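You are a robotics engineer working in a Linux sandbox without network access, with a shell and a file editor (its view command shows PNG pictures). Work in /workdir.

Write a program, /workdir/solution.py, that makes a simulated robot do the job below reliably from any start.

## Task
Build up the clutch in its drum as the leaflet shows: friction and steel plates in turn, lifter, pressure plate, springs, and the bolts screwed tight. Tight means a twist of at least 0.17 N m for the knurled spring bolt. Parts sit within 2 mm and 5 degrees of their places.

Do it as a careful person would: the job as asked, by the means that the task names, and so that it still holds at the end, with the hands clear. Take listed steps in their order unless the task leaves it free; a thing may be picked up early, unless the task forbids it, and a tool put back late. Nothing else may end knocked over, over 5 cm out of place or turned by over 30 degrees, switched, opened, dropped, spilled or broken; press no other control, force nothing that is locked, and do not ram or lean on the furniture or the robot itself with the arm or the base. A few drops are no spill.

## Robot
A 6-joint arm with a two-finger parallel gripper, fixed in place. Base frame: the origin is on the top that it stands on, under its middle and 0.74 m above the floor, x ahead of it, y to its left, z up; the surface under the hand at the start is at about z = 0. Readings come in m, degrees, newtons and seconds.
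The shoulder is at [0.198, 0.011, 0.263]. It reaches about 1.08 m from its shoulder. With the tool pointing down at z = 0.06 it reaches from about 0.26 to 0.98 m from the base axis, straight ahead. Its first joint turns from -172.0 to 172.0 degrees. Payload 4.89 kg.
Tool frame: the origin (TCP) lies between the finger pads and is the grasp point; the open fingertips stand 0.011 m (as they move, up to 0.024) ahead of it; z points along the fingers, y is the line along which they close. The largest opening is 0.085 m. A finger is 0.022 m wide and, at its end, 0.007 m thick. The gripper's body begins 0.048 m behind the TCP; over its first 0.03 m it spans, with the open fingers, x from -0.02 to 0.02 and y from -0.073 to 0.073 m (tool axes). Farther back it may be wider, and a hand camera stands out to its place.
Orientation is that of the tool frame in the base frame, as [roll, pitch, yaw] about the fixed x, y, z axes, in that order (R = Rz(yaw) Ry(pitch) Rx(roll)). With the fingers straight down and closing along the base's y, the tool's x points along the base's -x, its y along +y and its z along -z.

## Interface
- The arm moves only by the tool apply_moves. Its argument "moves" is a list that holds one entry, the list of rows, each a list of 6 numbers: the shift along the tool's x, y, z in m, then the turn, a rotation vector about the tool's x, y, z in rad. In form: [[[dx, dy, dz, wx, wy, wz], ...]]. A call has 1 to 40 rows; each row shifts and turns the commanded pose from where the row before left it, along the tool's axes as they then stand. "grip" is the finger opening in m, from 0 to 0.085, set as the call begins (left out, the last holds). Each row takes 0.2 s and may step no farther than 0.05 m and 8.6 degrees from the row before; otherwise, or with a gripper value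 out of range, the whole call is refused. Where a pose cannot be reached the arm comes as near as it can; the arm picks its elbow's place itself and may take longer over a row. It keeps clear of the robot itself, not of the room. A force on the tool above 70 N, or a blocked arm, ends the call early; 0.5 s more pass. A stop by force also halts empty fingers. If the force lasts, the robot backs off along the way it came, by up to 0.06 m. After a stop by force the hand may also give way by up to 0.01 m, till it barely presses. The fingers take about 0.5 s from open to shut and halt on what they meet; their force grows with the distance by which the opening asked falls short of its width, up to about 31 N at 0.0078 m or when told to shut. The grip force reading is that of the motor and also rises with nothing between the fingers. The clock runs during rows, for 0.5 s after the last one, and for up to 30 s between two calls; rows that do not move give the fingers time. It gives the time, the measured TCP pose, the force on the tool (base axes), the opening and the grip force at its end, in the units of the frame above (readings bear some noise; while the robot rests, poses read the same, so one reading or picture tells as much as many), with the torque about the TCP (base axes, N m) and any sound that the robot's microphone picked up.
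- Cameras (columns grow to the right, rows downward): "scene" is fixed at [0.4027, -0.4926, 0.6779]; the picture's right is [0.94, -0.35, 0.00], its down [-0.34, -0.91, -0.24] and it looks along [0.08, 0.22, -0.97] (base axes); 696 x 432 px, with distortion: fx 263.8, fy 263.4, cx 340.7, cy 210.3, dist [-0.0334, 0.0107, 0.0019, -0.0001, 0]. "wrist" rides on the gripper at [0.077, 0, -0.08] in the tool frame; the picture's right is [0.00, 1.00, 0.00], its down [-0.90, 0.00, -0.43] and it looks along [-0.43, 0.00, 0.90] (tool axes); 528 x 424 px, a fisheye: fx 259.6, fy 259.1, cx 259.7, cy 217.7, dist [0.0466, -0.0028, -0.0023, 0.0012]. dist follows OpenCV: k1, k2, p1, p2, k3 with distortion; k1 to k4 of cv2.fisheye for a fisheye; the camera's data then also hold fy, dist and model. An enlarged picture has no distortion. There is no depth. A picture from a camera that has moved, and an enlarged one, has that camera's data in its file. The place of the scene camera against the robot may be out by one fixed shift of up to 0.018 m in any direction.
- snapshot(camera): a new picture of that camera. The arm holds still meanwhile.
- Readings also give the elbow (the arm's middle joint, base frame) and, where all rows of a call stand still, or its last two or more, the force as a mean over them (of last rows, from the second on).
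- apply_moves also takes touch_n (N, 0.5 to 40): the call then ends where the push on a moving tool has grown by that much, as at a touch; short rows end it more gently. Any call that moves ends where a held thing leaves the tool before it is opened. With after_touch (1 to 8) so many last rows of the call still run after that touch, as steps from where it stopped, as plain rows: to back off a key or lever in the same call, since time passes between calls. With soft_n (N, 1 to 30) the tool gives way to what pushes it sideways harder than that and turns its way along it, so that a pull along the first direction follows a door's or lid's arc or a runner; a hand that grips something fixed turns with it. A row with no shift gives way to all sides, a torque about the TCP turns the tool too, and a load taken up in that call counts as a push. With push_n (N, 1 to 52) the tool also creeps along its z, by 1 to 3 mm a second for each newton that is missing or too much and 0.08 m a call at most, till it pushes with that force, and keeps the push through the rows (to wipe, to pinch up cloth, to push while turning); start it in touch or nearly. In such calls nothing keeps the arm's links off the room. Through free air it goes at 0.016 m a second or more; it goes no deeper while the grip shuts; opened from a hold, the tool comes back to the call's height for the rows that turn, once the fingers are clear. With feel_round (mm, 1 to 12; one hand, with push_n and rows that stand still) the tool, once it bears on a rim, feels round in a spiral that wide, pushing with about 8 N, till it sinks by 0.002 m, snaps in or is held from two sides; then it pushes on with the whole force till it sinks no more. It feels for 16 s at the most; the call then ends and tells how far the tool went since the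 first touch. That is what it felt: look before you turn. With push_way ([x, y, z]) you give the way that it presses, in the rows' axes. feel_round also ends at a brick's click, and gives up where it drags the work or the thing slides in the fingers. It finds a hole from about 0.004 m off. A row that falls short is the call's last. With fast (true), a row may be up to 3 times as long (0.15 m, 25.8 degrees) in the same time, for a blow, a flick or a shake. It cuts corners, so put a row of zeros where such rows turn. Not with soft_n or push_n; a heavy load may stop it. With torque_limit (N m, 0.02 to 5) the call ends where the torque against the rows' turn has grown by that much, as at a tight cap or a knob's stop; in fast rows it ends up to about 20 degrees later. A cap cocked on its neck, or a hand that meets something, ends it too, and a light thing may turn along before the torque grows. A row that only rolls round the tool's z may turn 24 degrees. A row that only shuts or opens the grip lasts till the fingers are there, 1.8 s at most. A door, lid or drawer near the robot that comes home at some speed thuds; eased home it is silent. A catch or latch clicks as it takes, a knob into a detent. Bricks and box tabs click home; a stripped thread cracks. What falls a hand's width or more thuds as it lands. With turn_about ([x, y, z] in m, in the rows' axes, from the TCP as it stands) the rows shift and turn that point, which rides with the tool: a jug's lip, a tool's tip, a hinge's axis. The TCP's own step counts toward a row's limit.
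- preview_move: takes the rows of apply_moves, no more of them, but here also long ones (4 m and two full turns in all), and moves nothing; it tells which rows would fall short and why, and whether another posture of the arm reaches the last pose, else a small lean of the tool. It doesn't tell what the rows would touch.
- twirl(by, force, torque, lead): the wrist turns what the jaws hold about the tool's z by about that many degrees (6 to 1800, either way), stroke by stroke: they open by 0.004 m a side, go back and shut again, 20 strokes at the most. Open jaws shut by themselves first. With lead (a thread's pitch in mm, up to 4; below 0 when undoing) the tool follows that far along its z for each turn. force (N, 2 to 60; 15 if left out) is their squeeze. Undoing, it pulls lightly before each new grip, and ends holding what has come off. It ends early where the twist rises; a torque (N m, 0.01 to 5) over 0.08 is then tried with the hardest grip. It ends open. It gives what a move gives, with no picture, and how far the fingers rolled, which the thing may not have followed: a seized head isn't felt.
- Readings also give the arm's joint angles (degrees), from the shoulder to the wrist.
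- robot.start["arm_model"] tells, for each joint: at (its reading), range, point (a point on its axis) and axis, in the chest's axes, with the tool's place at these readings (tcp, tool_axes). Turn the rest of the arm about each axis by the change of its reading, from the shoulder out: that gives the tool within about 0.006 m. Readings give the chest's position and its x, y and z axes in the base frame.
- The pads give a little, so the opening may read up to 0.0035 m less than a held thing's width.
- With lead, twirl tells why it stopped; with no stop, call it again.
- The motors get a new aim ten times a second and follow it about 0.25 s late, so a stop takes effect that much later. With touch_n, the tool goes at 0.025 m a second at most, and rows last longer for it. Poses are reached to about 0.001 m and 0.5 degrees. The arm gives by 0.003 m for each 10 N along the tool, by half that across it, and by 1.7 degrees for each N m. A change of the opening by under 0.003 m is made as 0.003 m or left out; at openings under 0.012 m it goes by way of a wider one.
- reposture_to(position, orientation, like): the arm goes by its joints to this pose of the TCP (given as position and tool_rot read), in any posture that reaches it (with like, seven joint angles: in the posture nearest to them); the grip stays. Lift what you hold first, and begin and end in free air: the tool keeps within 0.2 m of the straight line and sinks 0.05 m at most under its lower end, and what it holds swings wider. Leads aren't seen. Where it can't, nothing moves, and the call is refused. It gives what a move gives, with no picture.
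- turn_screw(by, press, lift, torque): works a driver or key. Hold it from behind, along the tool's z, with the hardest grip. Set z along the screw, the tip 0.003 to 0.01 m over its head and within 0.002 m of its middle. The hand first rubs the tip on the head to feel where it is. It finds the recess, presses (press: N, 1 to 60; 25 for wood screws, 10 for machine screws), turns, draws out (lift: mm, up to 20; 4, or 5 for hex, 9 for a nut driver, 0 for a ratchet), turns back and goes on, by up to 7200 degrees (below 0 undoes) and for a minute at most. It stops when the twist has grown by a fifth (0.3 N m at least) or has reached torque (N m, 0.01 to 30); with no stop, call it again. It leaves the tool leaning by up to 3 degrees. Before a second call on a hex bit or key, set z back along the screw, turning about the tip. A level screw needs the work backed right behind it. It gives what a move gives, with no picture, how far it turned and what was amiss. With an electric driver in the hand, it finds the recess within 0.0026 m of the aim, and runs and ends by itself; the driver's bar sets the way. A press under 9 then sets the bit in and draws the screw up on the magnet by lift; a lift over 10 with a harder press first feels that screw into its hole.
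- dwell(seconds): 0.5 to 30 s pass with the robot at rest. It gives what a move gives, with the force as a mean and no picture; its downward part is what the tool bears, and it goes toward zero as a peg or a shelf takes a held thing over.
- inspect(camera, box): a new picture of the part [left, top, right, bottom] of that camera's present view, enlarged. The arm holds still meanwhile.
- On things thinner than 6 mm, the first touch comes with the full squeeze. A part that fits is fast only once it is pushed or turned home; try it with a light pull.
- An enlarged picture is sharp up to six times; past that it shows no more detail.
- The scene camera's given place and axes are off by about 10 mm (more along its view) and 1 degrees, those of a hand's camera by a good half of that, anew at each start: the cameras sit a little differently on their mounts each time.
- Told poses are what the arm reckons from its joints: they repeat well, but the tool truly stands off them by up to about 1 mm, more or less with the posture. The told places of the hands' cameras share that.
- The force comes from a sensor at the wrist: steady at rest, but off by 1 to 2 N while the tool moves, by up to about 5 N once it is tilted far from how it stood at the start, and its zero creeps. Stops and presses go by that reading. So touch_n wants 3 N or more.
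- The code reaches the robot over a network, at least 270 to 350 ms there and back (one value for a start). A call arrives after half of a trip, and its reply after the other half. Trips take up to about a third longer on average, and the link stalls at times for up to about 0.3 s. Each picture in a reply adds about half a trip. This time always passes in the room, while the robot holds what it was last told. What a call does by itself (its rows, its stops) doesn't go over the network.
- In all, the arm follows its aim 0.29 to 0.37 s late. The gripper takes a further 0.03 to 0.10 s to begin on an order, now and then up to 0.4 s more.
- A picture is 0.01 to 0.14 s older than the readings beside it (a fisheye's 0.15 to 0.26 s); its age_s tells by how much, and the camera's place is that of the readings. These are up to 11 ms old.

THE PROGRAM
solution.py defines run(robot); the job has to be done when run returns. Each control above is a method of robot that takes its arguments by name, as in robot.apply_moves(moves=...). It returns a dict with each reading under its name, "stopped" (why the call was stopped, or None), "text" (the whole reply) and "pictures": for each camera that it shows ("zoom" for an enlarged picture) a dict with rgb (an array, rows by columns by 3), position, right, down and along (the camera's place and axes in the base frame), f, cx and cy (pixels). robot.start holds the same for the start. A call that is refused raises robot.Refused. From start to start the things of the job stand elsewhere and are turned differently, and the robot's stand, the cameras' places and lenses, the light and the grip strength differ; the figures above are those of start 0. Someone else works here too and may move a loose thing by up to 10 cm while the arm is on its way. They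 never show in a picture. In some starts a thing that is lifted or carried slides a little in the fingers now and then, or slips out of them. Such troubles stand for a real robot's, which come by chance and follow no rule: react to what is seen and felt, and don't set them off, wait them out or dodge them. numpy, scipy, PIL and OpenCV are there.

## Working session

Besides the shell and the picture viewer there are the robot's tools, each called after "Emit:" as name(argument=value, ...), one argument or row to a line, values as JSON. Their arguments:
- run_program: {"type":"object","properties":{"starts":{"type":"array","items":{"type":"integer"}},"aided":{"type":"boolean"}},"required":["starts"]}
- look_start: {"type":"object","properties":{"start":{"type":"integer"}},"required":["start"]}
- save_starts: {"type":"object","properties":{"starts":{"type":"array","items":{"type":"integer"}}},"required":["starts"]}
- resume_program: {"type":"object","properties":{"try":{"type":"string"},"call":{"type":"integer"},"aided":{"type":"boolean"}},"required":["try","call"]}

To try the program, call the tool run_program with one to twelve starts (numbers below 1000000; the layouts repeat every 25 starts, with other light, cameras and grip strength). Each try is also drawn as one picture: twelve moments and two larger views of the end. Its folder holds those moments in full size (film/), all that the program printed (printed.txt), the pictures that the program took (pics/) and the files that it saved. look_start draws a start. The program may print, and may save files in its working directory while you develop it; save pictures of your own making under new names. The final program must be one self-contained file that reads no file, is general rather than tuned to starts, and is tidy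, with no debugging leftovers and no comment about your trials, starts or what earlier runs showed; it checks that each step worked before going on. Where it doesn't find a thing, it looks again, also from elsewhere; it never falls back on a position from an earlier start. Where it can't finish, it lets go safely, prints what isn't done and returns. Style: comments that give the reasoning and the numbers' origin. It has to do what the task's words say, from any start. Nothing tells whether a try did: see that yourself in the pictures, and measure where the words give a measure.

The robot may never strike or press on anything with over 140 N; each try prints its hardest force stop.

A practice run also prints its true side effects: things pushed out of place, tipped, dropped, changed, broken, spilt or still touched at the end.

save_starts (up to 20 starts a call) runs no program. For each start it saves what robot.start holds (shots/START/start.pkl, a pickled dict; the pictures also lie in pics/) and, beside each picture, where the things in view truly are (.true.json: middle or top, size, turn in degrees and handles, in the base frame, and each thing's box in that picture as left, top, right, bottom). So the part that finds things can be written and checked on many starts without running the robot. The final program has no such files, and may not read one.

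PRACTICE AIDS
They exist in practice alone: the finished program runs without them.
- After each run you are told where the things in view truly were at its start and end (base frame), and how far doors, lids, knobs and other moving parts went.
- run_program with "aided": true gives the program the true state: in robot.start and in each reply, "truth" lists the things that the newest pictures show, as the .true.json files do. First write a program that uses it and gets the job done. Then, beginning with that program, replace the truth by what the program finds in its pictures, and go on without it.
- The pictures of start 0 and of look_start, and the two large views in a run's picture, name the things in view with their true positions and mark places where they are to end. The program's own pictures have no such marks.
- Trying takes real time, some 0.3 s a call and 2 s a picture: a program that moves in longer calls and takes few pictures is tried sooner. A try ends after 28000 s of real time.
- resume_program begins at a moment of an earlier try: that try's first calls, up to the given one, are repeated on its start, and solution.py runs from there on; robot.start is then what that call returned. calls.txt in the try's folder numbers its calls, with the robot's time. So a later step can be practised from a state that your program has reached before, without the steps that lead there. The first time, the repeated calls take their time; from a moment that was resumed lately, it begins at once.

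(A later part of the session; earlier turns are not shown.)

```bash
cd /workdir && cat src/00_head.py src/10_body.py src/20_arm.py
```

```text
"""Builds up the clutch in its drum.

Order (from the leaflet): friction, steel, friction, steel, friction plate, lifter, pressure
plate, three springs, three bolts.

Lengths are in metres and angles in radians unless a name or comment says otherwise. A pose is a
4 x 4 matrix in the base frame. Sizes of the parts and of the hand were measured in enlarged
pictures; where things stand is found anew from the cameras at every start.
"""
import itertools
from collections import namedtuple
from contextlib import suppress
from functools import lru_cache

import cv2
import numpy as np
from scipy import ndimage
from scipy.optimize import least_squares
from scipy.spatial.transform import Rotation

MM = 1e-3
DEG = np.pi / 180
UP = np.array([0.0, 0.0, 1.0])


class Trouble(Exception):
    """A step did not work out; whoever catches it may look again and retry."""


class FellShort(Trouble):
    """The robot would not go all the way, to keep clear of itself."""


class Slipped(Trouble):
    """The robot felt the held part leave the fingers."""


# ------------------------------------------------------------------------------------ geometry

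def unit(v):
    v = np.asarray(v, float)
    return v / np.maximum(np.linalg.norm(v, axis=-1, keepdims=True), 1e-12)


def wrap(angle, period=2 * np.pi):
    return (angle + period / 2) % period - period / 2


def shift(x=0.0, y=0.0, z=0.0):
    pose = np.eye(4)
    pose[:3, 3] = x, y, z
    return pose


def turn(x=0.0, y=0.0, z=0.0):
    """The pose that turns by this rotation vector."""
    pose = np.eye(4)
    pose[:3, :3] = cv2.Rodrigues(np.array([x, y, z], float))[0]
    return pose


def inverse(pose):
    back = np.eye(4)
    back[:3, :3] = pose[:3, :3].T
    back[:3, 3] = -pose[:3, :3].T @ pose[:3, 3]
    return back


def carry(pose, points):
    """Points given in a pose's frame, in the frame that the pose is given in."""
    return np.asarray(points, float) @ pose[:3, :3].T + pose[:3, 3]


def rotvec(pose):
    return Rotation.from_matrix(pose[:3, :3]).as_rotvec()


def blend(a, b, share):
    """The pose that share of the straight way from a to b."""
    pose = a @ turn(*share * rotvec(inverse(a) @ b))
    pose[:3, 3] = a[:3, 3] + share * (b[:3, 3] - a[:3, 3])
    return pose


def apart(a, b):
    """Distance and angle between two poses."""
    return np.linalg.norm(a[:3, 3] - b[:3, 3]), np.linalg.norm(rotvec(inverse(a) @ b))


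def beside(a, b):
    """Level distance between two poses."""
    return np.linalg.norm(a[:2, 3] - b[:2, 3])


def yaw_of(pose):
    return np.arctan2(pose[1, 0] - pose[0, 1], pose[0, 0] + pose[1, 1])


def tilt_of(pose):
    return np.arccos(np.clip(pose[2, 2], -1, 1))


def level(pose):
    return shift(*pose[:3, 3]) @ turn(z=yaw_of(pose))


def along(point, axis):
    """A pose whose z is this axis and whose y is level."""
    heading = np.arctan2(axis[1], axis[0])
    return shift(*point) @ turn(z=heading) @ turn(y=np.arccos(np.clip(axis[2], -1, 1)))


def straight(a, b, step, angle=4 * DEG):
    """Poses on the straight way from a (left out) to b."""
    far, turned = apart(a, b)
    count = max(1, int(np.ceil(max(far / step, turned / angle))))
    return [blend(a, b, (i + 1) / count) for i in range(count)]


def compass(count):
    return np.arange(count) * 2 * np.pi / count


FINGERS_DOWN = turn(y=np.pi)
CORNERS = np.array(list(itertools.product((-1.0, 1.0), repeat=3)))


# ---------------------------------------------------------------------------- the robot's body

OPEN = 85 * MM
PAD_HALF_WIDTH = 11 * MM


def fingertip(gap):
    """How far the fingertips stand ahead of the TCP. Each rides on a 57.5 mm link, which gives
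    the stated 11 mm when open and 24 mm when nearly shut."""
    return np.sqrt((57.5 * MM) ** 2 - (gap / 2 - 5.5 * MM) ** 2) - 33 * MM


def beads(a, b, radius, count):
    """Spheres (x, y, z, radius) in a row from a to b."""
    return np.c_[np.linspace(a, b, count), np.full(count, radius)]


# The hand's body and camera as spheres in the tool frame. The radii hold 3 mm to spare, the camera's
# 8 mm, as its place on the mount varies.
HAND_BODY = np.vstack([beads((0, -22, -70), (0, 22, -70), 24, 3), beads((0, -18, -90), (0, 18, -90), 24, 2),
                       beads((0, 0, -120), (0, 0, -270), 46, 7), beads((-41, -6, -94), (-41, 6, -94), 22, 2),
                       beads((-41, -6, -112), (-41, 6, -112), 22, 2), [55, 0, -113, 16], [80, 0, -97, 28]]) * MM


@lru_cache(64)
def finger_spheres(gap):
    """The fingers' linkages, and their pads. These have to work close to things, so they are given
    by bare points on their outline."""
    tip, half = fingertip(gap) / MM, gap / 2 / MM
    links, pad = [], [beads((-11, half + 3.5, tip), (11, half + 3.5, tip), 0, 5)]
    for y, width, end in ((half, 11, tip), (half + 7, 11, tip), (half + 13, 7, tip - 5.5)):
        pad += [beads((x, y, end), (x, y, tip - 38), 0, 9) for x in (-width, width)]
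        pad.append(beads((-width / 2, y, end), (width / 2, y, end), 0, 3))
    for x in (-7, 7):
        links += [beads((x, half + 7.5, tip - 45), (1.7 * x, 13, -78), 11, 6),
                  beads((x, half + 26, tip - 51), (1.7 * x, 47 + 0.4 * half, -80), 11, 5)]
    return [np.vstack(group) * [MM, side * MM, MM, MM] for group in (links, pad) for side in (-1, 1)]


# A rough hand (fingers, body, camera last), with the berth that the robot keeps from itself.
HAND_BULK = np.vstack([beads((0, -35, -10), (0, 35, -10), 36, 2), beads((0, -45, -60), (0, 45, -60), 42, 2),
                       beads((-8, 0, -100), (0, 0, -220), 58, 3), [80, 0, -97, 34]]) * MM


class Kinematics:
    """Closed-form kinematics of the arm, sized from robot.start. The wrist has two postures: on
    side 1 the hand hangs beyond the forearm's end and reaches far; on side -1 it hangs short of
    it and reaches close to the robot."""

    def __init__(self, start):
        model = start["arm_model"]
        point = np.array(model["point"]) + [0, 0, start["chest position"][2]]
        across = np.array(model["axis"][1])

        def in_plane(v):
            return np.linalg.norm(v - across * (v @ across))

        self.foot = point[0]
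        self.upper = in_plane(point[3] - point[1])
        self.fore = in_plane(point[4] - point[3])
        self.offset = (point[5] - point[0]) @ across
        self.wrist = abs((point[6] - point[5]) @ model["axis"][5])
        self.tool = (np.array(model["tcp"]) - model["point"][5]) @ model["axis"][6]
        # The third listed joint is a dummy. The arm halts 5 degrees short of the stated ranges.
        # Elbow and wrist are also kept from stretching out and from folding onto the arm.
        self.limits = (np.delete(model["range"], 2, 0) + [8, -8]) * DEG
        self.limits[2] = 16 * DEG, 153 * DEG
        self.limits[4] = 18 * DEG, 140 * DEG

    def to_plane(self, q):
        """Joint angles with shoulder, elbow and first wrist joint replaced by the wrist's reach,
        height and pitch: straight lines in these terms make level, predictable paths."""
        c = np.array(q, float)
        bend = c[..., 1] + c[..., 2]
        reach = self.upper * np.sin(c[..., 1]) + self.fore * np.sin(bend)
        height = self.upper * np.cos(c[..., 1]) + self.fore * np.cos(bend)
        c[..., 1], c[..., 2], c[..., 3] = reach, height, bend - c[..., 3]
        return c

    def from_plane(self, c):
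        """The reverse of to_plane; NaN where the wrist is out of reach."""
        q = np.array(c, float)
        cosine = ((q[..., 1] ** 2 + q[..., 2] ** 2 - self.upper ** 2 - self.fore ** 2)
                  / (2 * self.upper * self.fore))
        elbow = np.arccos(np.where(abs(cosine) <= 1, cosine, np.nan))
        shoulder = (np.arctan2(q[..., 1], q[..., 2])
                    - np.arctan2(self.fore * np.sin(elbow), self.upper + self.fore * np.cos(elbow)))
        q[..., 1], q[..., 2], q[..., 3] = shoulder, elbow, shoulder + elbow - q[..., 3]
        return q

    def longest_reach(self, height):
        stretch = self.limits[2, 0] + 0.1 * DEG
        span = self.upper ** 2 + self.fore ** 2 + 2 * self.upper * self.fore * np.cos(stretch)
        return np.sqrt(np.maximum(span - height ** 2, 0))

    @staticmethod
    def _axes(swing, pitch):
        out = np.stack([np.cos(swing), np.sin(swing), 0 * swing], -1)
        sin, cos = np.sin(pitch)[:, None], np.cos(pitch)[:, None]
        return out, np.cross(UP, out), cos * out - sin * UP, -cos * UP - sin * out

    def joints(self, poses, side):
        """Joint angles for each pose; a row of NaN where it is out of reach."""
        poses = np.asarray(poses).reshape(-1, 4, 4)
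        x, z = poses[:, :3, 0], poses[:, :3, 2]
        centre = poses[:, :3, 3] - self.tool * z - self.foot
        ratio = self.offset / np.maximum(np.hypot(centre[:, 0], centre[:, 1]), 1e-6)
        swing = np.arctan2(centre[:, 1], centre[:, 0]) - np.arcsin(np.where(ratio < 0.9, ratio, np.nan))
        out, across, _, _ = self._axes(swing, swing)
        pitch = np.arctan2(-side * (z * out).sum(1), -side * z[:, 2])
        ahead = self._axes(swing, pitch)[2]
        first = centre - self.wrist * ahead
        roll = np.arctan2((np.cross(-ahead, x) * z).sum(1), -(ahead * x).sum(1))
        lean = side * np.arccos(np.clip((z * across).sum(1), -1, 1))
        q = self.from_plane(np.c_[swing, (first * out).sum(1), first[:, 2], pitch, lean, roll])
        q[:, 3] = self.limits[3].mean() + wrap(q[:, 3] - self.limits[3].mean())
        q[~(self.spare(q) >= 0)] = np.nan
        return q

    def spare(self, q):
        """How far the joint that is nearest to a limit still is from it."""
        q = np.where(np.arange(6) == 4, abs(q), q)
        return np.minimum(q - self.limits[:, 0], self.limits[:, 1] - q).min(-1)

    def poses(self, q):
        c = self.to_plane(np.atleast_2d(q))
        out, across, ahead, under = self._axes(c[:, 0], c[:, 3])
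        z = np.sin(c[:, 4:5]) * under + np.cos(c[:, 4:5]) * across
        x = -np.cos(c[:, 5:]) * ahead - np.sin(c[:, 5:]) * np.cross(z, ahead)
        at = (self.foot + c[:, 1:2] * out + c[:, 2:3] * UP + self.offset * across
              + self.wrist * ahead + self.tool * z)
        poses = np.tile(np.eye(4), (len(c), 1, 1))
        poses[:, :3] = np.stack([x, np.cross(z, x), z, at], -1)
        return poses

    def link_spheres(self, q):
        """Spheres round the wrist with half the forearm, round the rest of the arm, and round the
        base and shoulder. The wrist housings are 40 mm in radius and the big joints 60 mm; the
        rest is spare."""
        c = self.to_plane(q)
        out, across, ahead, _ = self._axes(c[:, 0], c[:, 3])
        foot = np.tile(self.foot, (len(q), 1))
        elbow = foot + self.upper * (np.sin(q[:, 1:2]) * out + np.cos(q[:, 1:2]) * UP)
        first = foot + c[:, 1:2] * out + c[:, 2:3] * UP
        second = first + self.offset * across

        def row(a, b, radius, count):
            centres = np.linspace(a, b, count, axis=1)
            return np.concatenate([centres, np.full((len(q), count, 1), radius)], -1)

        side = 0.138 * across
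        groups = ([row((elbow + first) / 2, first, 0.05, 5), row(first - 0.035 * across, second, 0.055, 5),
                   row(second - 0.03 * ahead, second + self.wrist * ahead, 0.055, 4)],
                  [row(foot + side, elbow + side, 0.06, 9), row(elbow, elbow + 1.15 * side, 0.07, 4),
                   row(elbow, (elbow + first) / 2, 0.055, 5)],
                  [row(foot - 0.14 * UP, foot + 0.02 * UP, 0.075, 4), row(foot, foot + 1.15 * side, 0.075, 4)])
        return [np.concatenate(group, 1) for group in groups]


class Solid:
    """An obstacle: a box (half sizes) or a tube (inner and outer radius, half height)."""

    def __init__(self, pose, size, is_tube):
        self.pose, self.size, self.is_tube = pose, np.array(size, float), is_tube
        self.bound = np.linalg.norm(self.size[1:] if is_tube else self.size)

    def distance(self, points):
        """Signed distance from the surface."""
        x, y, z = abs(self.pose[:3, :3].T @ (points.reshape(-1, 3) - self.pose[:3, 3]).T)
        if self.is_tube:
            radius = np.sqrt(x * x + y * y)
            over = np.array([np.maximum(self.size[0] - radius, radius - self.size[1]), z - self.size[2]])
        else:
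            over = np.array([x, y, z]) - self.size[:, None]
        return (np.sqrt((np.maximum(over, 0) ** 2).sum(0)) + np.minimum(over.max(0), 0)).reshape(points.shape[:-1])

    def chord(self, points, eye):
        """How much of the line from each point to the eye runs inside."""
        start = (points - self.pose[:3, 3]) @ self.pose[:3, :3]
        way = (eye - points) @ self.pose[:3, :3] + 1e-12

        def slab(k):
            middle, half = -start[:, k] / way[:, k], self.size[k] / abs(way[:, k])
            return middle - half, middle + half

        def barrel(radius):
            speed = (way[:, :2] ** 2).sum(1)
            middle = -(start[:, :2] * way[:, :2]).sum(1) / speed
            half = np.sqrt(np.maximum(middle ** 2 + (radius ** 2 - (start[:, :2] ** 2).sum(1)) / speed, 0))
            return middle - half, middle + half

        def common(*spans):
            enter, leave = zip(*spans)
            return np.maximum(np.min(leave, 0).clip(0, 1) - np.max(enter, 0).clip(0, 1), 0)

        if not self.is_tube:
            share = common(slab(0), slab(1), slab(2))
        else:
            share = common(slab(2), barrel(self.size[1]))
            if self.size[0] > 0:
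                share -= common(slab(2), barrel(self.size[0]))
        return share * np.linalg.norm(way, axis=1)

    def moved(self, pose):
        return Solid(pose @ self.pose, self.size, self.is_tube)


def box(pose, x, y, z):
    """A box that spans these ranges (mm) in the pose's frame."""
    spans = np.array([x, y, z], float) * MM
    return Solid(pose @ shift(*spans.mean(1)), (spans[:, 1] - spans[:, 0]) / 2, False)


def tube(pose, radius, low, high, bore=None):
    """A cylinder or tube (mm) along the pose's z."""
    size = np.array([-radius if bore is None else bore, radius, (high - low) / 2]) * MM
    return Solid(pose @ shift(z=(low + high) / 2 * MM), size, True)


# The robot's own plate, the pedestal under it and the mast on it.
ROBOT_STAND = [box(np.eye(4), (-115, 160), (-225, 135), (76, 102)), tube(np.eye(4), 135, 0, 80),
               tube(shift(-0.07, -0.17), 35, 100, 1200)]
ROBOT_COLUMN = tube(shift(0.06), 80, 0, 350)
BENCH_TOP = box(np.eye(4), (-3000, 3000), (-3000, 3000), (-500, 0))
# Parts that have not been found yet may stand this high anywhere.
CLUTTER = BENCH_TOP.moved(shift(z=35 * MM))


def room_round(spheres, solids, enough=0.03):
    """The least free distance of each set of spheres (sets x spheres x 4), capped at enough."""
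    centres, radii = spheres[..., :3], spheres[..., 3]
    middle = centres.mean(1)
    extent = (np.linalg.norm(centres - middle[:, None], axis=-1) + radii).max(1)
    room = np.full(len(spheres), enough)
    for solid in solids:
        near = np.flatnonzero((solid.distance(middle) - extent < room) & (room > -3 * MM))
        if len(near):
            room[near] = np.minimum(room[near], (solid.distance(centres[near]) - radii[near]).min(1))
    return room


def clearance(points, solids, enough=0.03):
    """How far each point is from the nearest solid, capped at enough."""
    return room_round(np.pad(np.reshape(points, (-1, 1, 3)), ((0, 0), (0, 0), (0, 1))), solids, enough)


def room_between(these, those):
    far = np.linalg.norm(these[:, :, None, :3] - those[:, None, :, :3], axis=-1)
    return (far - these[:, :, None, 3] - those[:, None, :, 3]).min((1, 2))


def place_spheres(poses, spheres):
    centres = spheres[:, :3] @ poses[:, :3, :3].transpose(0, 2, 1) + poses[:, None, :3, 3]
    return np.concatenate([centres, np.broadcast_to(spheres[:, 3:], centres.shape[:2] + (1,))], -1)



# -------------------------------------------------------------------------------------- motion

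class Arm:
    """Moves the arm along checked paths and keeps track of its commanded pose."""

    def __init__(self, robot):
        self.robot = robot
        self.kin = Kinematics(robot.start)
        self.note(robot.start)
        self.opening = min(self.gap, OPEN)

    def note(self, reply):
        self.reply = reply
        self.aim = self.pose = shift(*reply["position"])
        self.pose[:3, :3] = Rotation.from_euler("xyz", reply["tool_rot"], degrees=True).as_matrix()
        self.q = np.delete(reply["joint angles"], 2) * DEG
        self.side = np.sign(self.q[4])
        self.gap = reply["finger_gap"]
        self.force = np.array(reply.get("mean force", reply["contact_force"]))

    def room(self, poses, q, gap, solids, load=None, enough=0.03):
        """The free distance round arm, hand and load (spheres in the tool frame) at each pose;
        -1 where the pose is out of reach."""
        room = np.where(np.isfinite(q).all(1), enough, -1.0)
        live = np.flatnonzero(room > 0)
        if len(live):
            outer, upper, base = self.kin.link_spheres(q[live])
            inner = np.concatenate([upper, base], 1)
            bulk = place_spheres(poses[live], HAND_BULK)
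            room[live] = np.min([room_between(bulk, inner), room_between(outer[:, 4::2], inner) - 0.015,
                                 room_between(bulk[:, -1:], outer[:, :8]) + 0.012,
                                 room_round(np.concatenate([outer, upper], 1), solids, enough)], 0)
        for group in [HAND_BODY] + finger_spheres(gap) + ([] if load is None else [load]):
            live = np.flatnonzero(room > -3 * MM)
            if len(live):
                room[live] = np.minimum(room[live], room_round(place_spheres(poses[live], group), solids, enough))
        return room

    def follow(self, poses, grip=None, **options):
        """Runs through the poses, one row each. Returns why the arm stopped early, or None."""
        if grip is not None:
            self.opening = options["grip"] = float(np.clip(grip, 0, OPEN))
        for first in range(0, len(poses), 40):
            batch = poses[first:first + 40]
            steps = [inverse(a) @ b for a, b in zip([self.aim] + batch, batch)]
            rows = [[*map(float, step[:3, 3]), *map(float, rotvec(step))] for step in steps]
            self.note(self.robot.apply_moves(moves=[rows], **options))
            options.pop("grip", None)
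            if any(key.startswith("out of reach") for key in self.reply):
                raise FellShort("the arm fell short of a pose")
            if "left the tool" in (self.reply["stopped"] or ""):
                raise Slipped("the part left the fingers")
            if self.reply["stopped"]:
                return self.reply["stopped"]
            self.aim = batch[-1]
        return None

    def glide(self, poses, grip=None):
        """A move through free air. At its end the arm stands where it is commanded, give or take
        half a millimetre, so the reading is used to keep the reckoned command from drifting."""
        stopped = self.follow(poses + poses[-1:] * 2, grip)
        if stopped:
            raise Trouble(stopped)
        far, turned = apart(self.aim, self.pose)
        self.aim = blend(self.aim, self.pose, 1.0 if far > 3 * MM or turned > 1.5 * DEG else 0.3)

    def line(self, pose, step=0.01):
        self.glide(straight(self.aim, pose, step))

    def roll_to(self, angle, grip=None):
        """Turns the last joint alone to this angle."""
        by = angle - self.q[5]
        self.glide([self.aim @ turn(z=part) for part in np.linspace(0, by, 2 + int(abs(by) / (20 * DEG)))[1:]], grip)

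    def feel(self, way, force=4.0, step=1.5 * MM):
        """Shifts the tool by this vector unless it meets something first; tells whether it did."""
        return bool(self.follow(straight(self.aim, shift(*way) @ self.aim, step), touch_n=force))

    def rest(self, rows=2, grip=None):
        self.follow([self.aim] * rows, grip)

    def settle(self, pose, tolerance=0.3 * MM):
        """Nudges the tool onto the pose: single moves end up to 1 mm and half a degree off."""
        for _ in range(5):
            far, turned = apart(self.pose, pose)
            if far < tolerance and turned < 0.6 * DEG:
                break
            nudged = blend(self.pose, pose, 0.75) @ inverse(self.pose) @ self.aim
            self.follow(straight(self.aim, nudged, 5 * MM) + [nudged])

    def route(self, start, end, gap, solids, load):
        """Tool poses on a free path between two sets of joint angles; None if none is found.
        A way is a row of points in the terms of Kinematics.to_plane."""
        kin, ends = self.kin, np.array([start, end])
        tcp = kin.poses(ends)[:, :3, 3]
        end_room = self.room(kin.poses(ends), ends, gap, solids, load)

        def is_free(way):
            if not (kin.spare(kin.from_plane(way)) >= min(kin.spare(start), 0) - DEG).all():
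                return False
            q = self._even_steps(way)
            poses = kin.poses(q)
            # 20 mm of room on the way; less only close to an end that has less itself.
            from_ends = np.linalg.norm(poses[:, None, :3, 3] - tcp, axis=-1)
            need = np.minimum((np.minimum(end_room, 0.012) - MM + 0.1 * from_ends).min(1), 0.02)
            return (self.room(poses, q, gap, solids, load) >= need).all()

        a, b = kin.to_plane(ends)
        ways = itertools.chain(filter(is_free, self._arches(a, b, *tcp[:, 2])), self._detours(a, b, is_free))
        return next((kin.poses(self._even_steps(way)) for way in ways), None)

    def _arches(self, a, b, first_height, last_height):
        """Ways up, across and down again. The low ones come first, so that a load that slips has not
        far to fall."""
        kin, share = self.kin, np.linspace(0, 1, 41)
        for height, bulge in itertools.product((0, 0.07, 0.1, 0.13, 0.17, 0.23, 0.3, 0.38),
                                               (0, 0.08, -0.08, 0.18, -0.2)):
            across = np.linspace(a, b, len(share))
            wanted = np.maximum(np.linspace(first_height, last_height, len(share)), height)
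            at_shoulder_height = across * [1, 0, 0, 1, 1, 1] + [0, 0.5, 0, 0, 0, 0]
            across[:, 2] = wanted - kin.poses(kin.from_plane(at_shoulder_height))[:, 2, 3]
            across[:, 1] += bulge * abs(np.sin(np.pi * share)) ** 0.5
            across[:, 1] = np.minimum(across[:, 1], kin.longest_reach(across[:, 2]))
            yield np.vstack([np.linspace(a, across[0], 12), across, np.linspace(across[-1], b, 12)])

    @staticmethod
    def _detours(a, b, is_free):
        """For the tight spots: grows a tree of free legs from either end, by chance, and joins them."""
        chance, stride = np.random.default_rng(0), np.array([0.15, 0.06, 0.06, 0.25, 0.25, 0.35])
        trees = [a[None]], [b[None]]
        for order in (1, -1) * 200:
            own, other = trees[::order]
            way = own[chance.integers(len(own))]
            tip = way[-1] + chance.uniform(0, 0.4) * (other[0][0] - way[-1]) + chance.normal(size=6) * stride
            leg = np.linspace(way[-1], tip, 12)
            if is_free(leg):
                own.append(np.vstack([way, leg]))
                nearest = min(other, key=lambda branch: np.linalg.norm((branch[-1] - tip) / stride))
                bridge = np.linspace(tip, nearest[-1], 30)
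                if is_free(bridge):
                    yield np.vstack([own[-1], bridge, nearest[::-1]])[::order]

    def _even_steps(self, way):
        """Joint angles along a way in rows of at most 35 mm and 7 degrees, eased in and out."""
        q = self.kin.from_plane(way)
        poses = self.kin.poses(q)
        turns = Rotation.from_matrix(poses[:, :3, :3])
        cost = np.max([np.linalg.norm(np.diff(poses[:, :3, 3], axis=0), axis=1) / 0.035,
                       (turns[:-1].inv() * turns[1:]).magnitude() / (7 * DEG),
                       abs(np.diff(q, axis=0)).max(1) / (9 * DEG)], 0)
        done = np.r_[0, np.cumsum(cost + 1e-9)]
        pace = np.r_[0.3, 0.65, np.ones(max(0, int(np.ceil(done[-1] - 1.9)))), 0.65, 0.3]
        marks = np.r_[0, np.cumsum(pace)] * done[-1] / pace.sum()
        return self.kin.from_plane(np.stack([np.interp(marks, done, column) for column in way.T], 1))

    def _take(self, route, goal, grip=None):
        """The model is a little off the readings; that is faded out so that both ends are exact."""
        start, end = inverse(route[0]) @ self.aim, inverse(route[-1]) @ goal
        self.glide([route[i] @ blend(start, end, i / (len(route) - 1)) for i in range(1, len(route))], grip)

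    def _gates(self, end, *bulk):
        """Free places to take the wrist to its other side, on the way to these joint angles. With the
        hand held level that is a small swing of one joint."""
        for height, share, reach in itertools.product((0.02, 0.1, 0.25), (0.5, 0, 1), (0.45, 0.35, 0.6)):
            swing, *_, roll = self.q + share * (end - self.q)
            gate = self.kin.from_plane([[swing, reach, height, 90 * DEG, self.side * lean * DEG, roll]
                                        for lean in range(20, -21, -10)])
            if self.room(self.kin.poses(gate), gate, *bulk).min() > 0.028:
                yield gate[0], gate[-1]

    def _change_side(self, end, *bulk):
        """Changes the wrist's side, which rows cannot command, if there is a way on from there."""
        for before, after in itertools.islice(self._gates(end, *bulk), 3):
            route = self.route(self.q, before, *bulk)
            if route is not None and self.route(after, end, *bulk) is not None:
                self._take(route, route[-1])
                pose = self.kin.poses(after)[0]
                angles = Rotation.from_matrix(pose[:3, :3]).as_euler("xyz", degrees=True)
                self.note(self.robot.reposture_to(position=pose[:3, 3].tolist(), orientation=angles.tolist(),
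                                                  like=np.insert(after / DEG, 2, 0).tolist()))
                return

    def travel(self, goal, side, solids, grip=None, load=None):
        """Goes to the goal through free air; tells whether it got there."""
        end, bulk = self.kin.joints(goal, side)[0], (max(self.gap, grip or 0), solids, load)
        if not np.isfinite(end).all():
            return False
        if side != self.side:
            self._change_side(end, *bulk)
        route = self.route(self.q, end, *bulk) if side == self.side else None
        if route is not None:
            with suppress(FellShort):
                self._take(route, goal, grip)
                return True
        return False
```

```bash
cd /workdir && cat src/30_view.py src/40_fit.py
```

```text
# ------------------------------------------------------------------------------------ pictures

def hand_blocks(tool, gap):
    """What the wrist camera sees of the hand: pad, back and linkage of each finger, and the body."""
    tip, half = fingertip(gap) / MM, gap / 2 / MM
    finger = [((-11.5, 11.5), (half, half + 8), (tip - 38, tip + 0.7)),
              ((-8, 8), (half + 7, half + 14.5), (tip - 38, tip - 4)),
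              ((-21, 21), (half, half + 22), (-60, tip - 34)),
              ((-12, 12), (half + 13, half + 38), (-60, tip - 40))]
    return ([box(tool @ turn(z=side), *spans) for side in compass(2) for spans in finger]
            + [box(tool, (-24, 24), (-60, 60), (-75, -44))])


class View:
    """An enlarged picture, which is a plain pinhole picture, with its camera's pose."""

    def __init__(self, picture, fix=np.eye(4), hand=(), target=(0, 0, 0)):
        self.image = np.asarray(picture["rgb"], np.uint8)
        self.f, self.centre = picture["f"], np.array([picture["cx"], picture["cy"]])
        self.told = shift(*picture["position"])
        self.told[:3, :3] = Rotation.from_matrix(
            np.transpose([picture[axis] for axis in ("right", "down", "along")])).as_matrix()
        self.pose = self.told @ fix
        self.hand, self.target = list(hand), target
        self.layers = {}

    @property
    def rgb(self):
        return self.image.astype(np.float32)

    @property
    def eye(self):
        return self.pose[:3, 3]

    def project(self, points, pose=None):
        local = carry(inverse(self.pose if pose is None else pose), points)
        return self.f * local[..., :2] / np.maximum(local[..., 2:], MM) + self.centre

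    def rays(self, pixels):
        flat = (np.asarray(pixels, float) - self.centre) / self.f
        return unit(np.concatenate([flat, np.ones_like(flat[..., :1])], -1) @ self.pose[:3, :3].T)

    def hit(self, pixels, height):
        """Where the pixels' rays meet the level plane at that height."""
        rays = self.rays(pixels)
        return self.eye + rays * (height - self.eye[2]) / np.minimum(rays[..., 2:], -1e-3)

    def grain(self, point):
        """The size of a pixel at that point; no less than 0.2 mm, the width of a worn edge."""
        return max(carry(inverse(self.pose), point)[2] / self.f, 0.2 * MM)

    def frames(self, points):
        """Which points lie within the picture."""
        pixels = self.project(points)
        return ((pixels > 3) & (pixels < np.array(self.image.shape[1::-1]) - 4)).all(-1)

    def shows(self, points, solids=()):
        """Which points lie within the picture, and off the outlines of the hand and these solids."""
        clear = np.ones(self.image.shape[:2], np.uint8)
        for block in self.hand:
            corners = self.project(carry(block.pose, CORNERS * block.size))
            cv2.fillConvexPoly(clear, cv2.convexHull(corners.clip(-2e4, 2e4).astype(np.int32)), 0)
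        shown = sample(clear, self.project(points), cv2.INTER_NEAREST, cv2.BORDER_CONSTANT) > 0
        for solid in solids:
            shown[shown] = solid.chord(points[shown], self.eye) == 0
        return shown

    def read(self, layer, points):
        """What the picture made by layer(view) shows at these points."""
        if layer not in self.layers:
            self.layers = {layer: layer(self)}
        return sample(self.layers[layer], self.project(points))


def sample(image, pixels, way=cv2.INTER_LINEAR, border=cv2.BORDER_REPLICATE):
    grid = np.asarray(pixels, np.float32).clip(-3e4, 3e4)
    if grid.size == 0:
        return np.zeros(grid.shape[:-1] + image.shape[2:], image.dtype)
    values = cv2.remap(image, grid.reshape(len(grid), -1, 2), None, way, borderMode=border)
    return values.reshape(grid.shape[:-1] + image.shape[2:])


def level_grid(centre, half, pitch):
    """A square of points on the level plane through the centre; rows run along y."""
    steps = np.arange(-round(half / pitch), round(half / pitch) + 1) * pitch
    x, y = np.meshgrid(steps, steps)
    return np.stack([x, y, 0 * x], -1) + centre


def ramp(value, low, high):
    return np.clip((value - low) / (high - low), 0, 1).astype(np.float32)


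# Colours are told by ratios, which hold in any brightness. Typical values (R, G, B): wood 165, 140,
# 100; the drum's base 35, 57, 95; the linings 170, 115, 85. A small offset calms the grain in the dark.

def channels(view, offset=6):
    return np.moveaxis(view.rgb + offset, -1, 0)


def blueness(view):
    red, green, blue = channels(view)
    return ramp(blue / red, 1.25, 1.6) * ramp(blue / green, 1.12, 1.3)


def woodness(view):
    red, green, blue = channels(view)
    return ramp(red / blue, 1.16, 1.28) * ramp(green / blue, 1.08, 1.16) * ramp(red / green, 1.7, 1.45)


def brownness(view):
    red, green, blue = channels(view)
    return ramp(red / blue, 1.14, 1.26) * ramp(red / green, 2.2, 1.8) * ramp(red * blue / green ** 2, 0.88, 0.96)


def redness(view):
    red, green, blue = channels(view)
    return ramp(red / np.maximum(green, blue), 1.7, 2.1)


def greyness(view):
    red, _, blue = channels(view)
    return ramp(red / blue, 1.35, 1.2) * ramp(blue / red, 1.6, 1.35)


def darkness(view):
    """Dark grey or black: the mats, the lifter and the stand's sockets."""
    brightness = view.rgb.mean(-1)
    return np.maximum(greyness(view) * ramp(brightness, 135, 100), ramp(brightness, 55, 35))


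def paleness(view):
    return greyness(view) * ramp(view.rgb.mean(-1), 80, 115)


def yellowness(view):
    """Springs and bolt heads, with the 3 mm gaps between a spring's coils closed."""
    red, green, blue = channels(view, 12)
    size = 2 * round(2 * MM / view.grain(view.target)) + 1
    return cv2.morphologyEx(ramp(np.minimum(red, green) / blue, 1.8, 2.6), cv2.MORPH_CLOSE,
                            cv2.getStructuringElement(cv2.MORPH_ELLIPSE, (size, size)))


def even_tone(view):
    """The square root makes an edge nearly as clear in shade as in full light."""
    return np.sqrt(view.rgb + 6) / 4.5


def brass_tone(view):
    """Paints a bolt's head flat, as its knurling would be taken for its outline."""
    head = yellowness(view)[..., None]
    return even_tone(view) * (1 - head) + head * np.float32([3, 2.6, 0.5])


def yellow_tone(view):
    return even_tone(view) * yellowness(view)[..., None]


def best_places(grid, postures, scores, spacing):
    """Yields (score, pose) over a grid of places, best first and at least spacing apart;
    scores(posture) rates every place for one posture."""
    best, which = np.zeros(grid.shape[:2]), np.zeros(grid.shape[:2], int)
    for index, posture in enumerate(postures):
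        score = scores(posture)
        which[score > best] = index
        best = np.maximum(best, score)
    while best.max() > 0:
        at = np.unravel_index(best.argmax(), best.shape)
        yield best[at], shift(*grid[at]) @ postures[which[at]]
        best[np.linalg.norm(grid - grid[at], axis=-1) < spacing] = 0


def stencil_places(grid, stencils, half, yaws):
    """Slides stencils over maps of the bench. stencils(x, y) gives, for offsets in mm, pairs of a
    region and the map of what should be seen in it; a place scores the product of their means."""
    offsets = level_grid(np.zeros(3), half, grid[0, 1, 0] - grid[0, 0, 0]) / MM

    def scores(posture):
        x, y, _ = np.moveaxis(carry(inverse(posture), offsets), -1, 0)
        return np.prod([cv2.filter2D(evidence, -1, region.astype(np.float32) / region.sum())
                        for region, evidence in stencils(x, y)], 0)

    return best_places(grid * [1, 1, 0], [turn(z=yaw) for yaw in yaws], scores, half)


def drum_guesses(view):
    """Likely places of the drum's blue base, 170 mm square, of which the gear leaves the corners."""
    grid = level_grid(10 * MM * UP, 1.0, 4 * MM)
    blue, wood = (view.read(colour, grid) * view.shows(grid) for colour in (blueness, woodness))
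    bench = ramp(cv2.blur(wood, (70, 70)), 0, 0.3)

    def stencils(x, y):
        square, radius = np.maximum(abs(x), abs(y)), np.hypot(x, y)
        return [((square < 83) & (radius > 78), blue), (radius < 65, (1 - blue) * (1 - wood)),
                ((square > 92) & (square < 115), (1 - blue) * bench)]

    return stencil_places(grid, stencils, 0.165, compass(48)[:12])


class Camera:
    """The wrist camera: where to hold it, and its pictures."""

    # The fingertips show 13 degrees below the picture's middle, so things are best seen above it.
    GAZE = turn(x=17 * DEG)

    def __init__(self, arm):
        self.arm = arm
        picture = arm.robot.start["pictures"]["wrist"]
        self.f, self.centre = picture["f"], np.array([picture["cx"], picture["cy"]])
        self.size = np.array(np.shape(picture["rgb"])[1::-1])
        self.told_mount = inverse(arm.pose) @ View(picture).told
        self.fix = np.eye(4)

    @property
    def mount(self):
        return self.told_mount @ self.fix

    def shoot(self, target, radius):
        """An enlarged picture of a ball round the target."""
        arm = self.arm
        local = carry(inverse(arm.pose @ self.mount), target)
        far = np.linalg.norm(local)
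        # In a fisheye the distance from the picture's middle goes with the angle.
        half = np.clip(1.05 * self.f * np.arcsin(min(radius / far, 1)), 40, 175)
        middle = self.centre + self.f * np.arccos(local[2] / far) * unit(local[:2])
        middle = np.clip(middle, half, self.size - 1 - half)
        reply = arm.robot.inspect(camera="wrist", box=[int(v) for v in (*middle - half, *middle + half)])
        return View(reply["pictures"]["zoom"], self.fix, hand_blocks(arm.pose, arm.gap), target)

    def go_see(self, target, distance, solids, wish=UP, unlike=()):
        """Brings the camera to where it has a free sight of the target: near the direction wished
        for, well off the directions in unlike, and with little travel. Tells whether it could."""
        arm, gap = self.arm, OPEN
        ways = np.array([UP] + [(turn(z=heading) @ turn(y=slope * DEG))[:3, 2]
                                for slope in (12, 24, 36, 48, 60) for heading in compass(12)])
        sight = target + ways[:, None] * np.linspace(0.03, distance, 25)[:, None]
        cost = np.arccos(np.clip(ways @ unit(wish), -1, 1))
        cost += 150 * (0.012 - room_round(np.pad(sight, ((0, 0), (0, 0), (0, 1))), solids, 0.012))
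        for other in unlike:
            cost += 4 * np.maximum(40 * DEG - np.arccos(np.clip(ways @ unit(other), -1, 1)), 0)
        back = turn(y=np.pi) @ inverse(self.mount @ self.GAZE)
        farther, rolls = (1, 1.3, 1.8), compass(12)
        ends = np.array([shift(z=distance * more) @ turn(z=roll) @ back for more in farther for roll in rolls])
        poses = (np.array([along(target, way) for way in ways])[:, None] @ ends).reshape(-1, 4, 4)
        cost = (cost[:, None] + 1.5 * np.repeat(farther, len(rolls))).ravel()
        cost += 0.3 * np.arccos(-poses[:, 2, 2].clip(-1, 1))
        sides, poses = np.repeat([arm.side, -arm.side], len(poses)), np.concatenate([poses, poses])
        q = arm.kin.joints(poses, sides)
        cost = np.r_[cost, cost] + 0.12 * abs(q - arm.q).sum(1) - 0.15 * sides
        order = np.argsort(cost)[:np.isfinite(cost).sum()]
        for batch in np.array_split(order, len(order) // 60 + 1):
            free = batch[arm.room(poses[batch], q[batch], gap, solids + [CLUTTER]) > 0.022]
            if any(arm.travel(poses[i], sides[i], solids, gap) for i in free[:3]):
                return True
        return False


# ---------------------------------------------------------------- fitting shapes to pictures

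def polyline(corners, pitch=2.0, closed=False):
    """Edge points (x, y, z, direction) along a line through corners given in mm."""
    corners = np.array(list(corners) + list(corners[:closed]), float)
    rows = []
    for a, b in zip(corners, corners[1:]):
        count = max(1, round(np.linalg.norm(b - a) / pitch))
        rows += [np.r_[(a + (b - a) * (i + 0.5) / count) * MM, unit(b - a)] for i in range(count)]
    return np.array(rows)


def circle(radius, height, pitch=2.0):
    angles = compass(round(2 * np.pi * radius / pitch))
    cos, sin = np.cos(angles), np.sin(angles)
    return np.c_[radius * MM * cos, radius * MM * sin, height * MM + 0 * cos, -sin, cos, 0 * cos]


def rectangle(x, y, height, pitch):
    return polyline([(x, y, height), (-x, y, height), (-x, -y, height), (x, -y, height)], pitch, closed=True)


def copies(edges, poses):
    return np.vstack([np.c_[carry(pose, edges[:, :3]), edges[:, 3:] @ pose[:3, :3].T] for pose in poses])


def spokes(count, radius=0.0, first=0.0):
    """Frames at even angles round z, radius mm out."""
    return [turn(z=first + angle) @ shift(radius * MM) for angle in compass(count)]


def hidden(points, eye, solids, graze=0.4 * MM):
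    middle = points.sum(0) / max(len(points), 1)
    spread = np.linalg.norm(points - middle, axis=1).max(initial=0)
    sight = unit(eye - middle)
    depth = np.zeros(len(points))
    for solid in solids:
        offset = solid.pose[:3, 3] - middle
        if offset @ offset - max(offset @ sight, 0) ** 2 < (spread + solid.bound) ** 2:
            depth += solid.chord(points, eye)
    return depth > graze


class Shape:
    """What a thing looks like: its edges, the round solids (barrels) whose flanks show as edges
    too, and the solids that hide them. paint is a colour and the radii (mm) between which it shows;
    tone makes the picture that edges are sought in."""

    def __init__(self, solids, edges, barrels=(), paint=None, tone=even_tone, outline_only=False):
        self.solids, self.edges, self.barrels = solids, np.vstack(edges), barrels
        self.paint, self.tone, self.outline_only = paint, tone, outline_only

    def at(self, pose):
        return [solid.moved(pose) for solid in self.solids]

    def seen_from(self, eye, pose):
        """The edge points that show from the eye, with the ways along and across the edge."""
        eye = carry(inverse(pose), eye)
        edges = [self.edges]
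        for barrel in self.barrels:
            x, y, _ = carry(inverse(barrel.pose), eye)
            _, radius, half = barrel.size
            if np.hypot(x, y) > radius:
                count = round(half / (0.7 * MM))
                flank = np.tile([radius, 0, 0, 0, 0, 1], (count, 1))
                flank[:, 2] = half * ((2 * np.arange(count) + 1) / count - 1)
                aside = np.arccos(radius / np.hypot(x, y))
                edges.append(copies(flank, [barrel.pose @ turn(z=np.arctan2(y, x) + a) for a in (-aside, aside)]))
        edges = np.vstack(edges)
        across = np.cross(edges[:, 3:], unit(edges[:, :3] - eye))
        keep = (np.linalg.norm(across, axis=1) > 0.3) & ~hidden(edges[:, :3], eye, self.solids)
        points, ways, across = edges[keep, :3], edges[keep, 3:], unit(across[keep])
        if self.outline_only:
            left, right = (hidden(2 * (points + side * across) - eye, eye, self.solids, 0)
                           for side in (-0.3 * MM, 0.3 * MM))
            points, ways, across = (rows[left != right] for rows in (points, ways, across))
        return carry(pose, points), ways @ pose[:3, :3].T, across @ pose[:3, :3].T


def find_edges(shape, pose, views, reach, others=()):
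    """Looks across each of the shape's edge points for the three clearest edges within reach.
    Returns the points, the ways across, the pixel sizes, the offsets found and how clear each is."""
    found = []
    for view in views:
        points, ways, across = shape.seen_from(view.eye, pose)
        keep = view.frames(points) & ~hidden(points, view.eye, view.hand + list(others))
        points, ways, across = points[keep], ways[keep], across[keep]
        grain = view.grain(points.sum(0) / max(len(points), 1))
        count = max(round(2 * reach / grain), 4) + 3
        steps = np.arange(-count, count + 1) * grain / 2
        strip = (points[:, None, None] + across[:, None, None] * steps[:, None, None]
                 + ways[:, None, None] * grain * np.array([-1.0, 0.0, 1.0])[:, None])
        profile = np.atleast_3d(view.read(shape.tone, strip).mean(2))
        slope = np.linalg.norm(profile[:, 4:] - profile[:, :-4], axis=-1)
        before, middle, after = slope[:, :-2], slope[:, 1:-1], slope[:, 2:]
        peaks = middle * ((middle > before) & (middle >= after))
        # Each peak's place is the top of a parabola through it and its neighbours.
        between = (after - before) / np.maximum(2 * (2 * middle - before - after), 1e-6)
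        offsets = steps[3:-3] + between.clip(-0.5, 0.5) * grain / 2
        clear = ramp(peaks, 0.04, 0.2) * np.sqrt(peaks / (peaks.max(1, keepdims=True) + 1e-6))
        best = np.argsort(-peaks, axis=1)[:, :3]
        found.append((points, across, np.full(len(points), grain),
                      np.take_along_axis(offsets, best, 1), np.take_along_axis(clear, best, 1)))
    return [np.concatenate(column) for column in zip(*found)]


def support(shape, pose, views, others=(), slack=0.4 * MM):
    """The share of the shape's edges that the pictures show where this pose puts them."""
    _, _, grain, offsets, clear = find_edges(shape, pose, views, 2.5 * slack, others)
    near = ramp(abs(offsets) / np.maximum(slack, 0.8 * grain[:, None]), 1.5, 0.5)
    return (clear * near).max(1).sum() / max(len(grain), 20)


def fit(shape, pose, views, reach=3 * MM, give=(10, 10, 10, 20, 20, 20), others=(), frame=np.eye(4)):
    """Refines a pose till the shape's edges lie on those in the pictures. give is how far (mm,
    degrees; the frame's axes) the pose may be off; it holds back whatever the pictures do not
    settle. A single descent easily locks onto a neighbouring edge, so many are run side by side."""
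    guess, chance = pose, np.random.default_rng(0)
    axes = np.kron(np.eye(2), frame[:3, :3]) / (np.array(give) * np.repeat([MM, DEG], 3))
    stiffness = axes @ axes.T
    for near, descents in ((reach, 48), (reach / 2, 12), (0.5 * MM, 1)):
        points, across, grain, offsets, clear = find_edges(shape, pose, views, 1.3 * near, others)
        if len(points) < 10:
            break
        slopes = np.c_[across, np.cross(points - pose[:3, 3], across)]
        drift = np.r_[pose[:3, 3] - guess[:3, 3], rotvec(pose @ inverse(guess))]
        spread = np.linalg.cholesky(np.linalg.inv(slopes.T @ slopes * 16 / (len(points) * near ** 2) + stiffness))
        steps = np.vstack([np.zeros(6), chance.normal(size=(descents - 1, 6)) @ spread.T])
        for width in np.geomspace(near, 0.5 * MM, 7):
            width = np.maximum(width, grain)
            likely = clear / (1 + ((offsets - (steps @ slopes.T)[..., None]) / width[:, None]) ** 2) ** 2
            chosen = offsets[np.arange(len(points)), likely.argmax(-1)]
            pull = slopes.T * (likely.max(-1) / width ** 2)[:, None]
            steps = np.linalg.solve(pull @ slopes + stiffness,
                                    pull @ chosen[..., None] - (stiffness @ drift)[:, None])[..., 0]
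        step = steps[(likely.max(-1).sum(-1) - (((steps + drift) @ axes) ** 2).sum(-1)).argmax()]
        pose = shift(*pose[:3, 3] + step[:3]) @ turn(*step[3:]) @ shift(*-pose[:3, 3]) @ pose
    return pose


def ring_mean(evidence, inner, outer, pitch):
    radius = np.linalg.norm(level_grid(np.zeros(3), outer * MM, pitch), axis=-1) / MM
    ring = ((radius >= inner) & (radius <= outer)).astype(np.float32)
    return cv2.filter2D(evidence, -1, ring / ring.sum())


def spots(shape, view, solids, backdrop=(), lying_on_it=()):
    """Yields (score, point) where the picture shows a patch of the shape's colour and size. The
    backdrop's solids have that colour anyway, so where they show it counts neither for nor against."""
    colour, inner, outer = shape.paint
    pitch = (1.5 + outer / 40) * MM
    grid = level_grid(view.target, 0.4, pitch)
    shown, paint = view.shows(grid, solids), view.read(colour, grid)
    plain = shown & (paint > 0.2) & bool(backdrop)
    floor = view.hit(view.project(grid[plain]), 0)
    plain[plain] = hidden(floor, view.eye, backdrop) & ~hidden(floor, view.eye, lying_on_it)
    patch = np.float32(paint * (shown & ~ndimage.binary_dilation(plain)))
    other = np.float32(np.select([plain, shown], [0.8, 1 - paint], 0.5))
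    score = ring_mean(patch, inner, outer, pitch) * ring_mean(other, outer + 10, outer + 17, pitch) ** 2
    for value, pose in best_places(grid, [np.eye(4)], lambda _: score * (score > 0.25), (outer + 10) * MM):
        yield value, pose[:3, 3]


def slider(shape, view, centre, half, pitch, sectors=1):
    """Makes a function that slides the shape, in given postures, over the level plane through the
    centre, and yields (score, pose), best first. The score tells how well the edges' directions
    agree, whatever their contrast, and whether the shape's colour is where it should be. Where the
    edges are split into sectors by their direction, the worst one counts, so straight lines fail."""
    grid = level_grid(centre, half + np.linalg.norm(shape.edges[:, :3], axis=1).max(), pitch)
    fine = view.read(shape.tone, grid[:, :, None] + CORNERS[::2] * [pitch / 4, pitch / 4, 0]).mean(2)
    down, right = np.gradient(np.atleast_3d(cv2.GaussianBlur(fine, (0, 0), 0.6)), axis=(0, 1))
    # Squaring a gradient as a complex number makes dark-to-light and light-to-dark the same.
    field = ((right + 1j * down) ** 2).sum(-1)
    field *= view.shows(grid) / (ndimage.maximum_filter(abs(field), 5) + 0.08 ** 2)
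    field = [cv2.GaussianBlur(part.astype(np.float32), (0, 0), 0.8) for part in (field.real, field.imag)]
    weight = 1.0 * (abs(grid - centre).max(-1) <= half)
    if shape.paint is not None:
        colour, inner, outer = shape.paint
        weight *= ramp(ring_mean(view.read(colour, grid), inner, outer, pitch), 0.15, 0.6)

    def match(cells, normals):
        size = abs(cells).max()
        stencil = np.zeros((2 * size + 1,) * 2, np.complex64)
        np.add.at(stencil, (cells[:, 1] + size, cells[:, 0] + size), normals / len(normals))
        return sum(cv2.filter2D(part, -1, kernel, borderType=cv2.BORDER_CONSTANT)
                   for part, kernel in zip(field, (stencil.real, stencil.imag)))

    def scores(posture):
        points, ways, _ = shape.seen_from(view.eye, shift(*centre) @ posture)
        here, ahead = (view.hit(view.project(at), centre[2]) for at in (points, points + 0.1 * MM * ways))
        normals = -(unit(ahead - here) @ [1, 1j, 0]) ** 2
        cells = np.rint((here - centre)[:, :2] / pitch).astype(int)
        groups = np.array_split(np.argsort(np.angle(normals)), sectors)
        return np.min([match(cells[group], normals[group]) for group in groups], 0) * weight

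    return lambda postures: best_places(grid, postures, scores, 0.025)


def outlines(shape, postures, view, backdrop):
    """Yields (score, point) where the shape's outline shows on a backdrop of its own colour."""
    for tile in level_grid(view.target, 0.36, 0.12).reshape(-1, 3):
        if view.frames(tile + 0.05 * CORNERS * [1, 1, 0]).any() and clearance(tile, backdrop, 0.1) < 0.08:
            for value, pose in itertools.islice(slider(shape, view, tile, 0.06, MM, 4)(postures), 2):
                if clearance(pose[:3, 3], backdrop) < 0.015:
                    yield value, pose[:3, 3]


def locate(shape, postures, views, centre, half, pitch, others, ground):
    """The best pose near the centre, from two views, as (support, pose). In each posture the best
    places in the two pictures are joined up by crossing their rays. No pose may reach into the
    ground: a bolt that stands on its head would else pass for one that is sunk up to it."""
    sliders = [slider(shape, view, centre, half, pitch) for view in views]
    eyes = np.array([view.eye for view in views])
    guesses = []
    for posture in postures:
        places = [next(slide([posture]), (0, shift(*centre))) for slide in sliders]
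        rays = unit([pose[:3, 3] for _, pose in places] - eyes)
        off_ray = np.eye(3) - rays[:, :, None] * rays[:, None]
        point = np.linalg.lstsq(np.vstack(off_ray), (off_ray @ eyes[..., None]).ravel(), rcond=None)[0]
        miss = np.linalg.norm(off_ray[0] @ (point - eyes[0]))
        guesses.append((places[0][0] * places[1][0] / (1 + (miss / (3 * MM)) ** 2), shift(*point) @ posture))

    def sunk(pose):
        return -clearance(carry(pose, shape.edges[::4, :3]), ground).min()

    starts = (pose for _, pose in sorted(guesses, key=lambda guess: -guess[0]) if sunk(pose) < 10 * MM)
    poses = [fit(shape, pose, views, others=others) for pose in itertools.islice(starts, 5)]
    return max([(0, shift(*centre))] + [(support(shape, pose, views, others), pose) for pose in poses if sunk(pose) < 5 * MM],
               key=lambda place: place[0])
```

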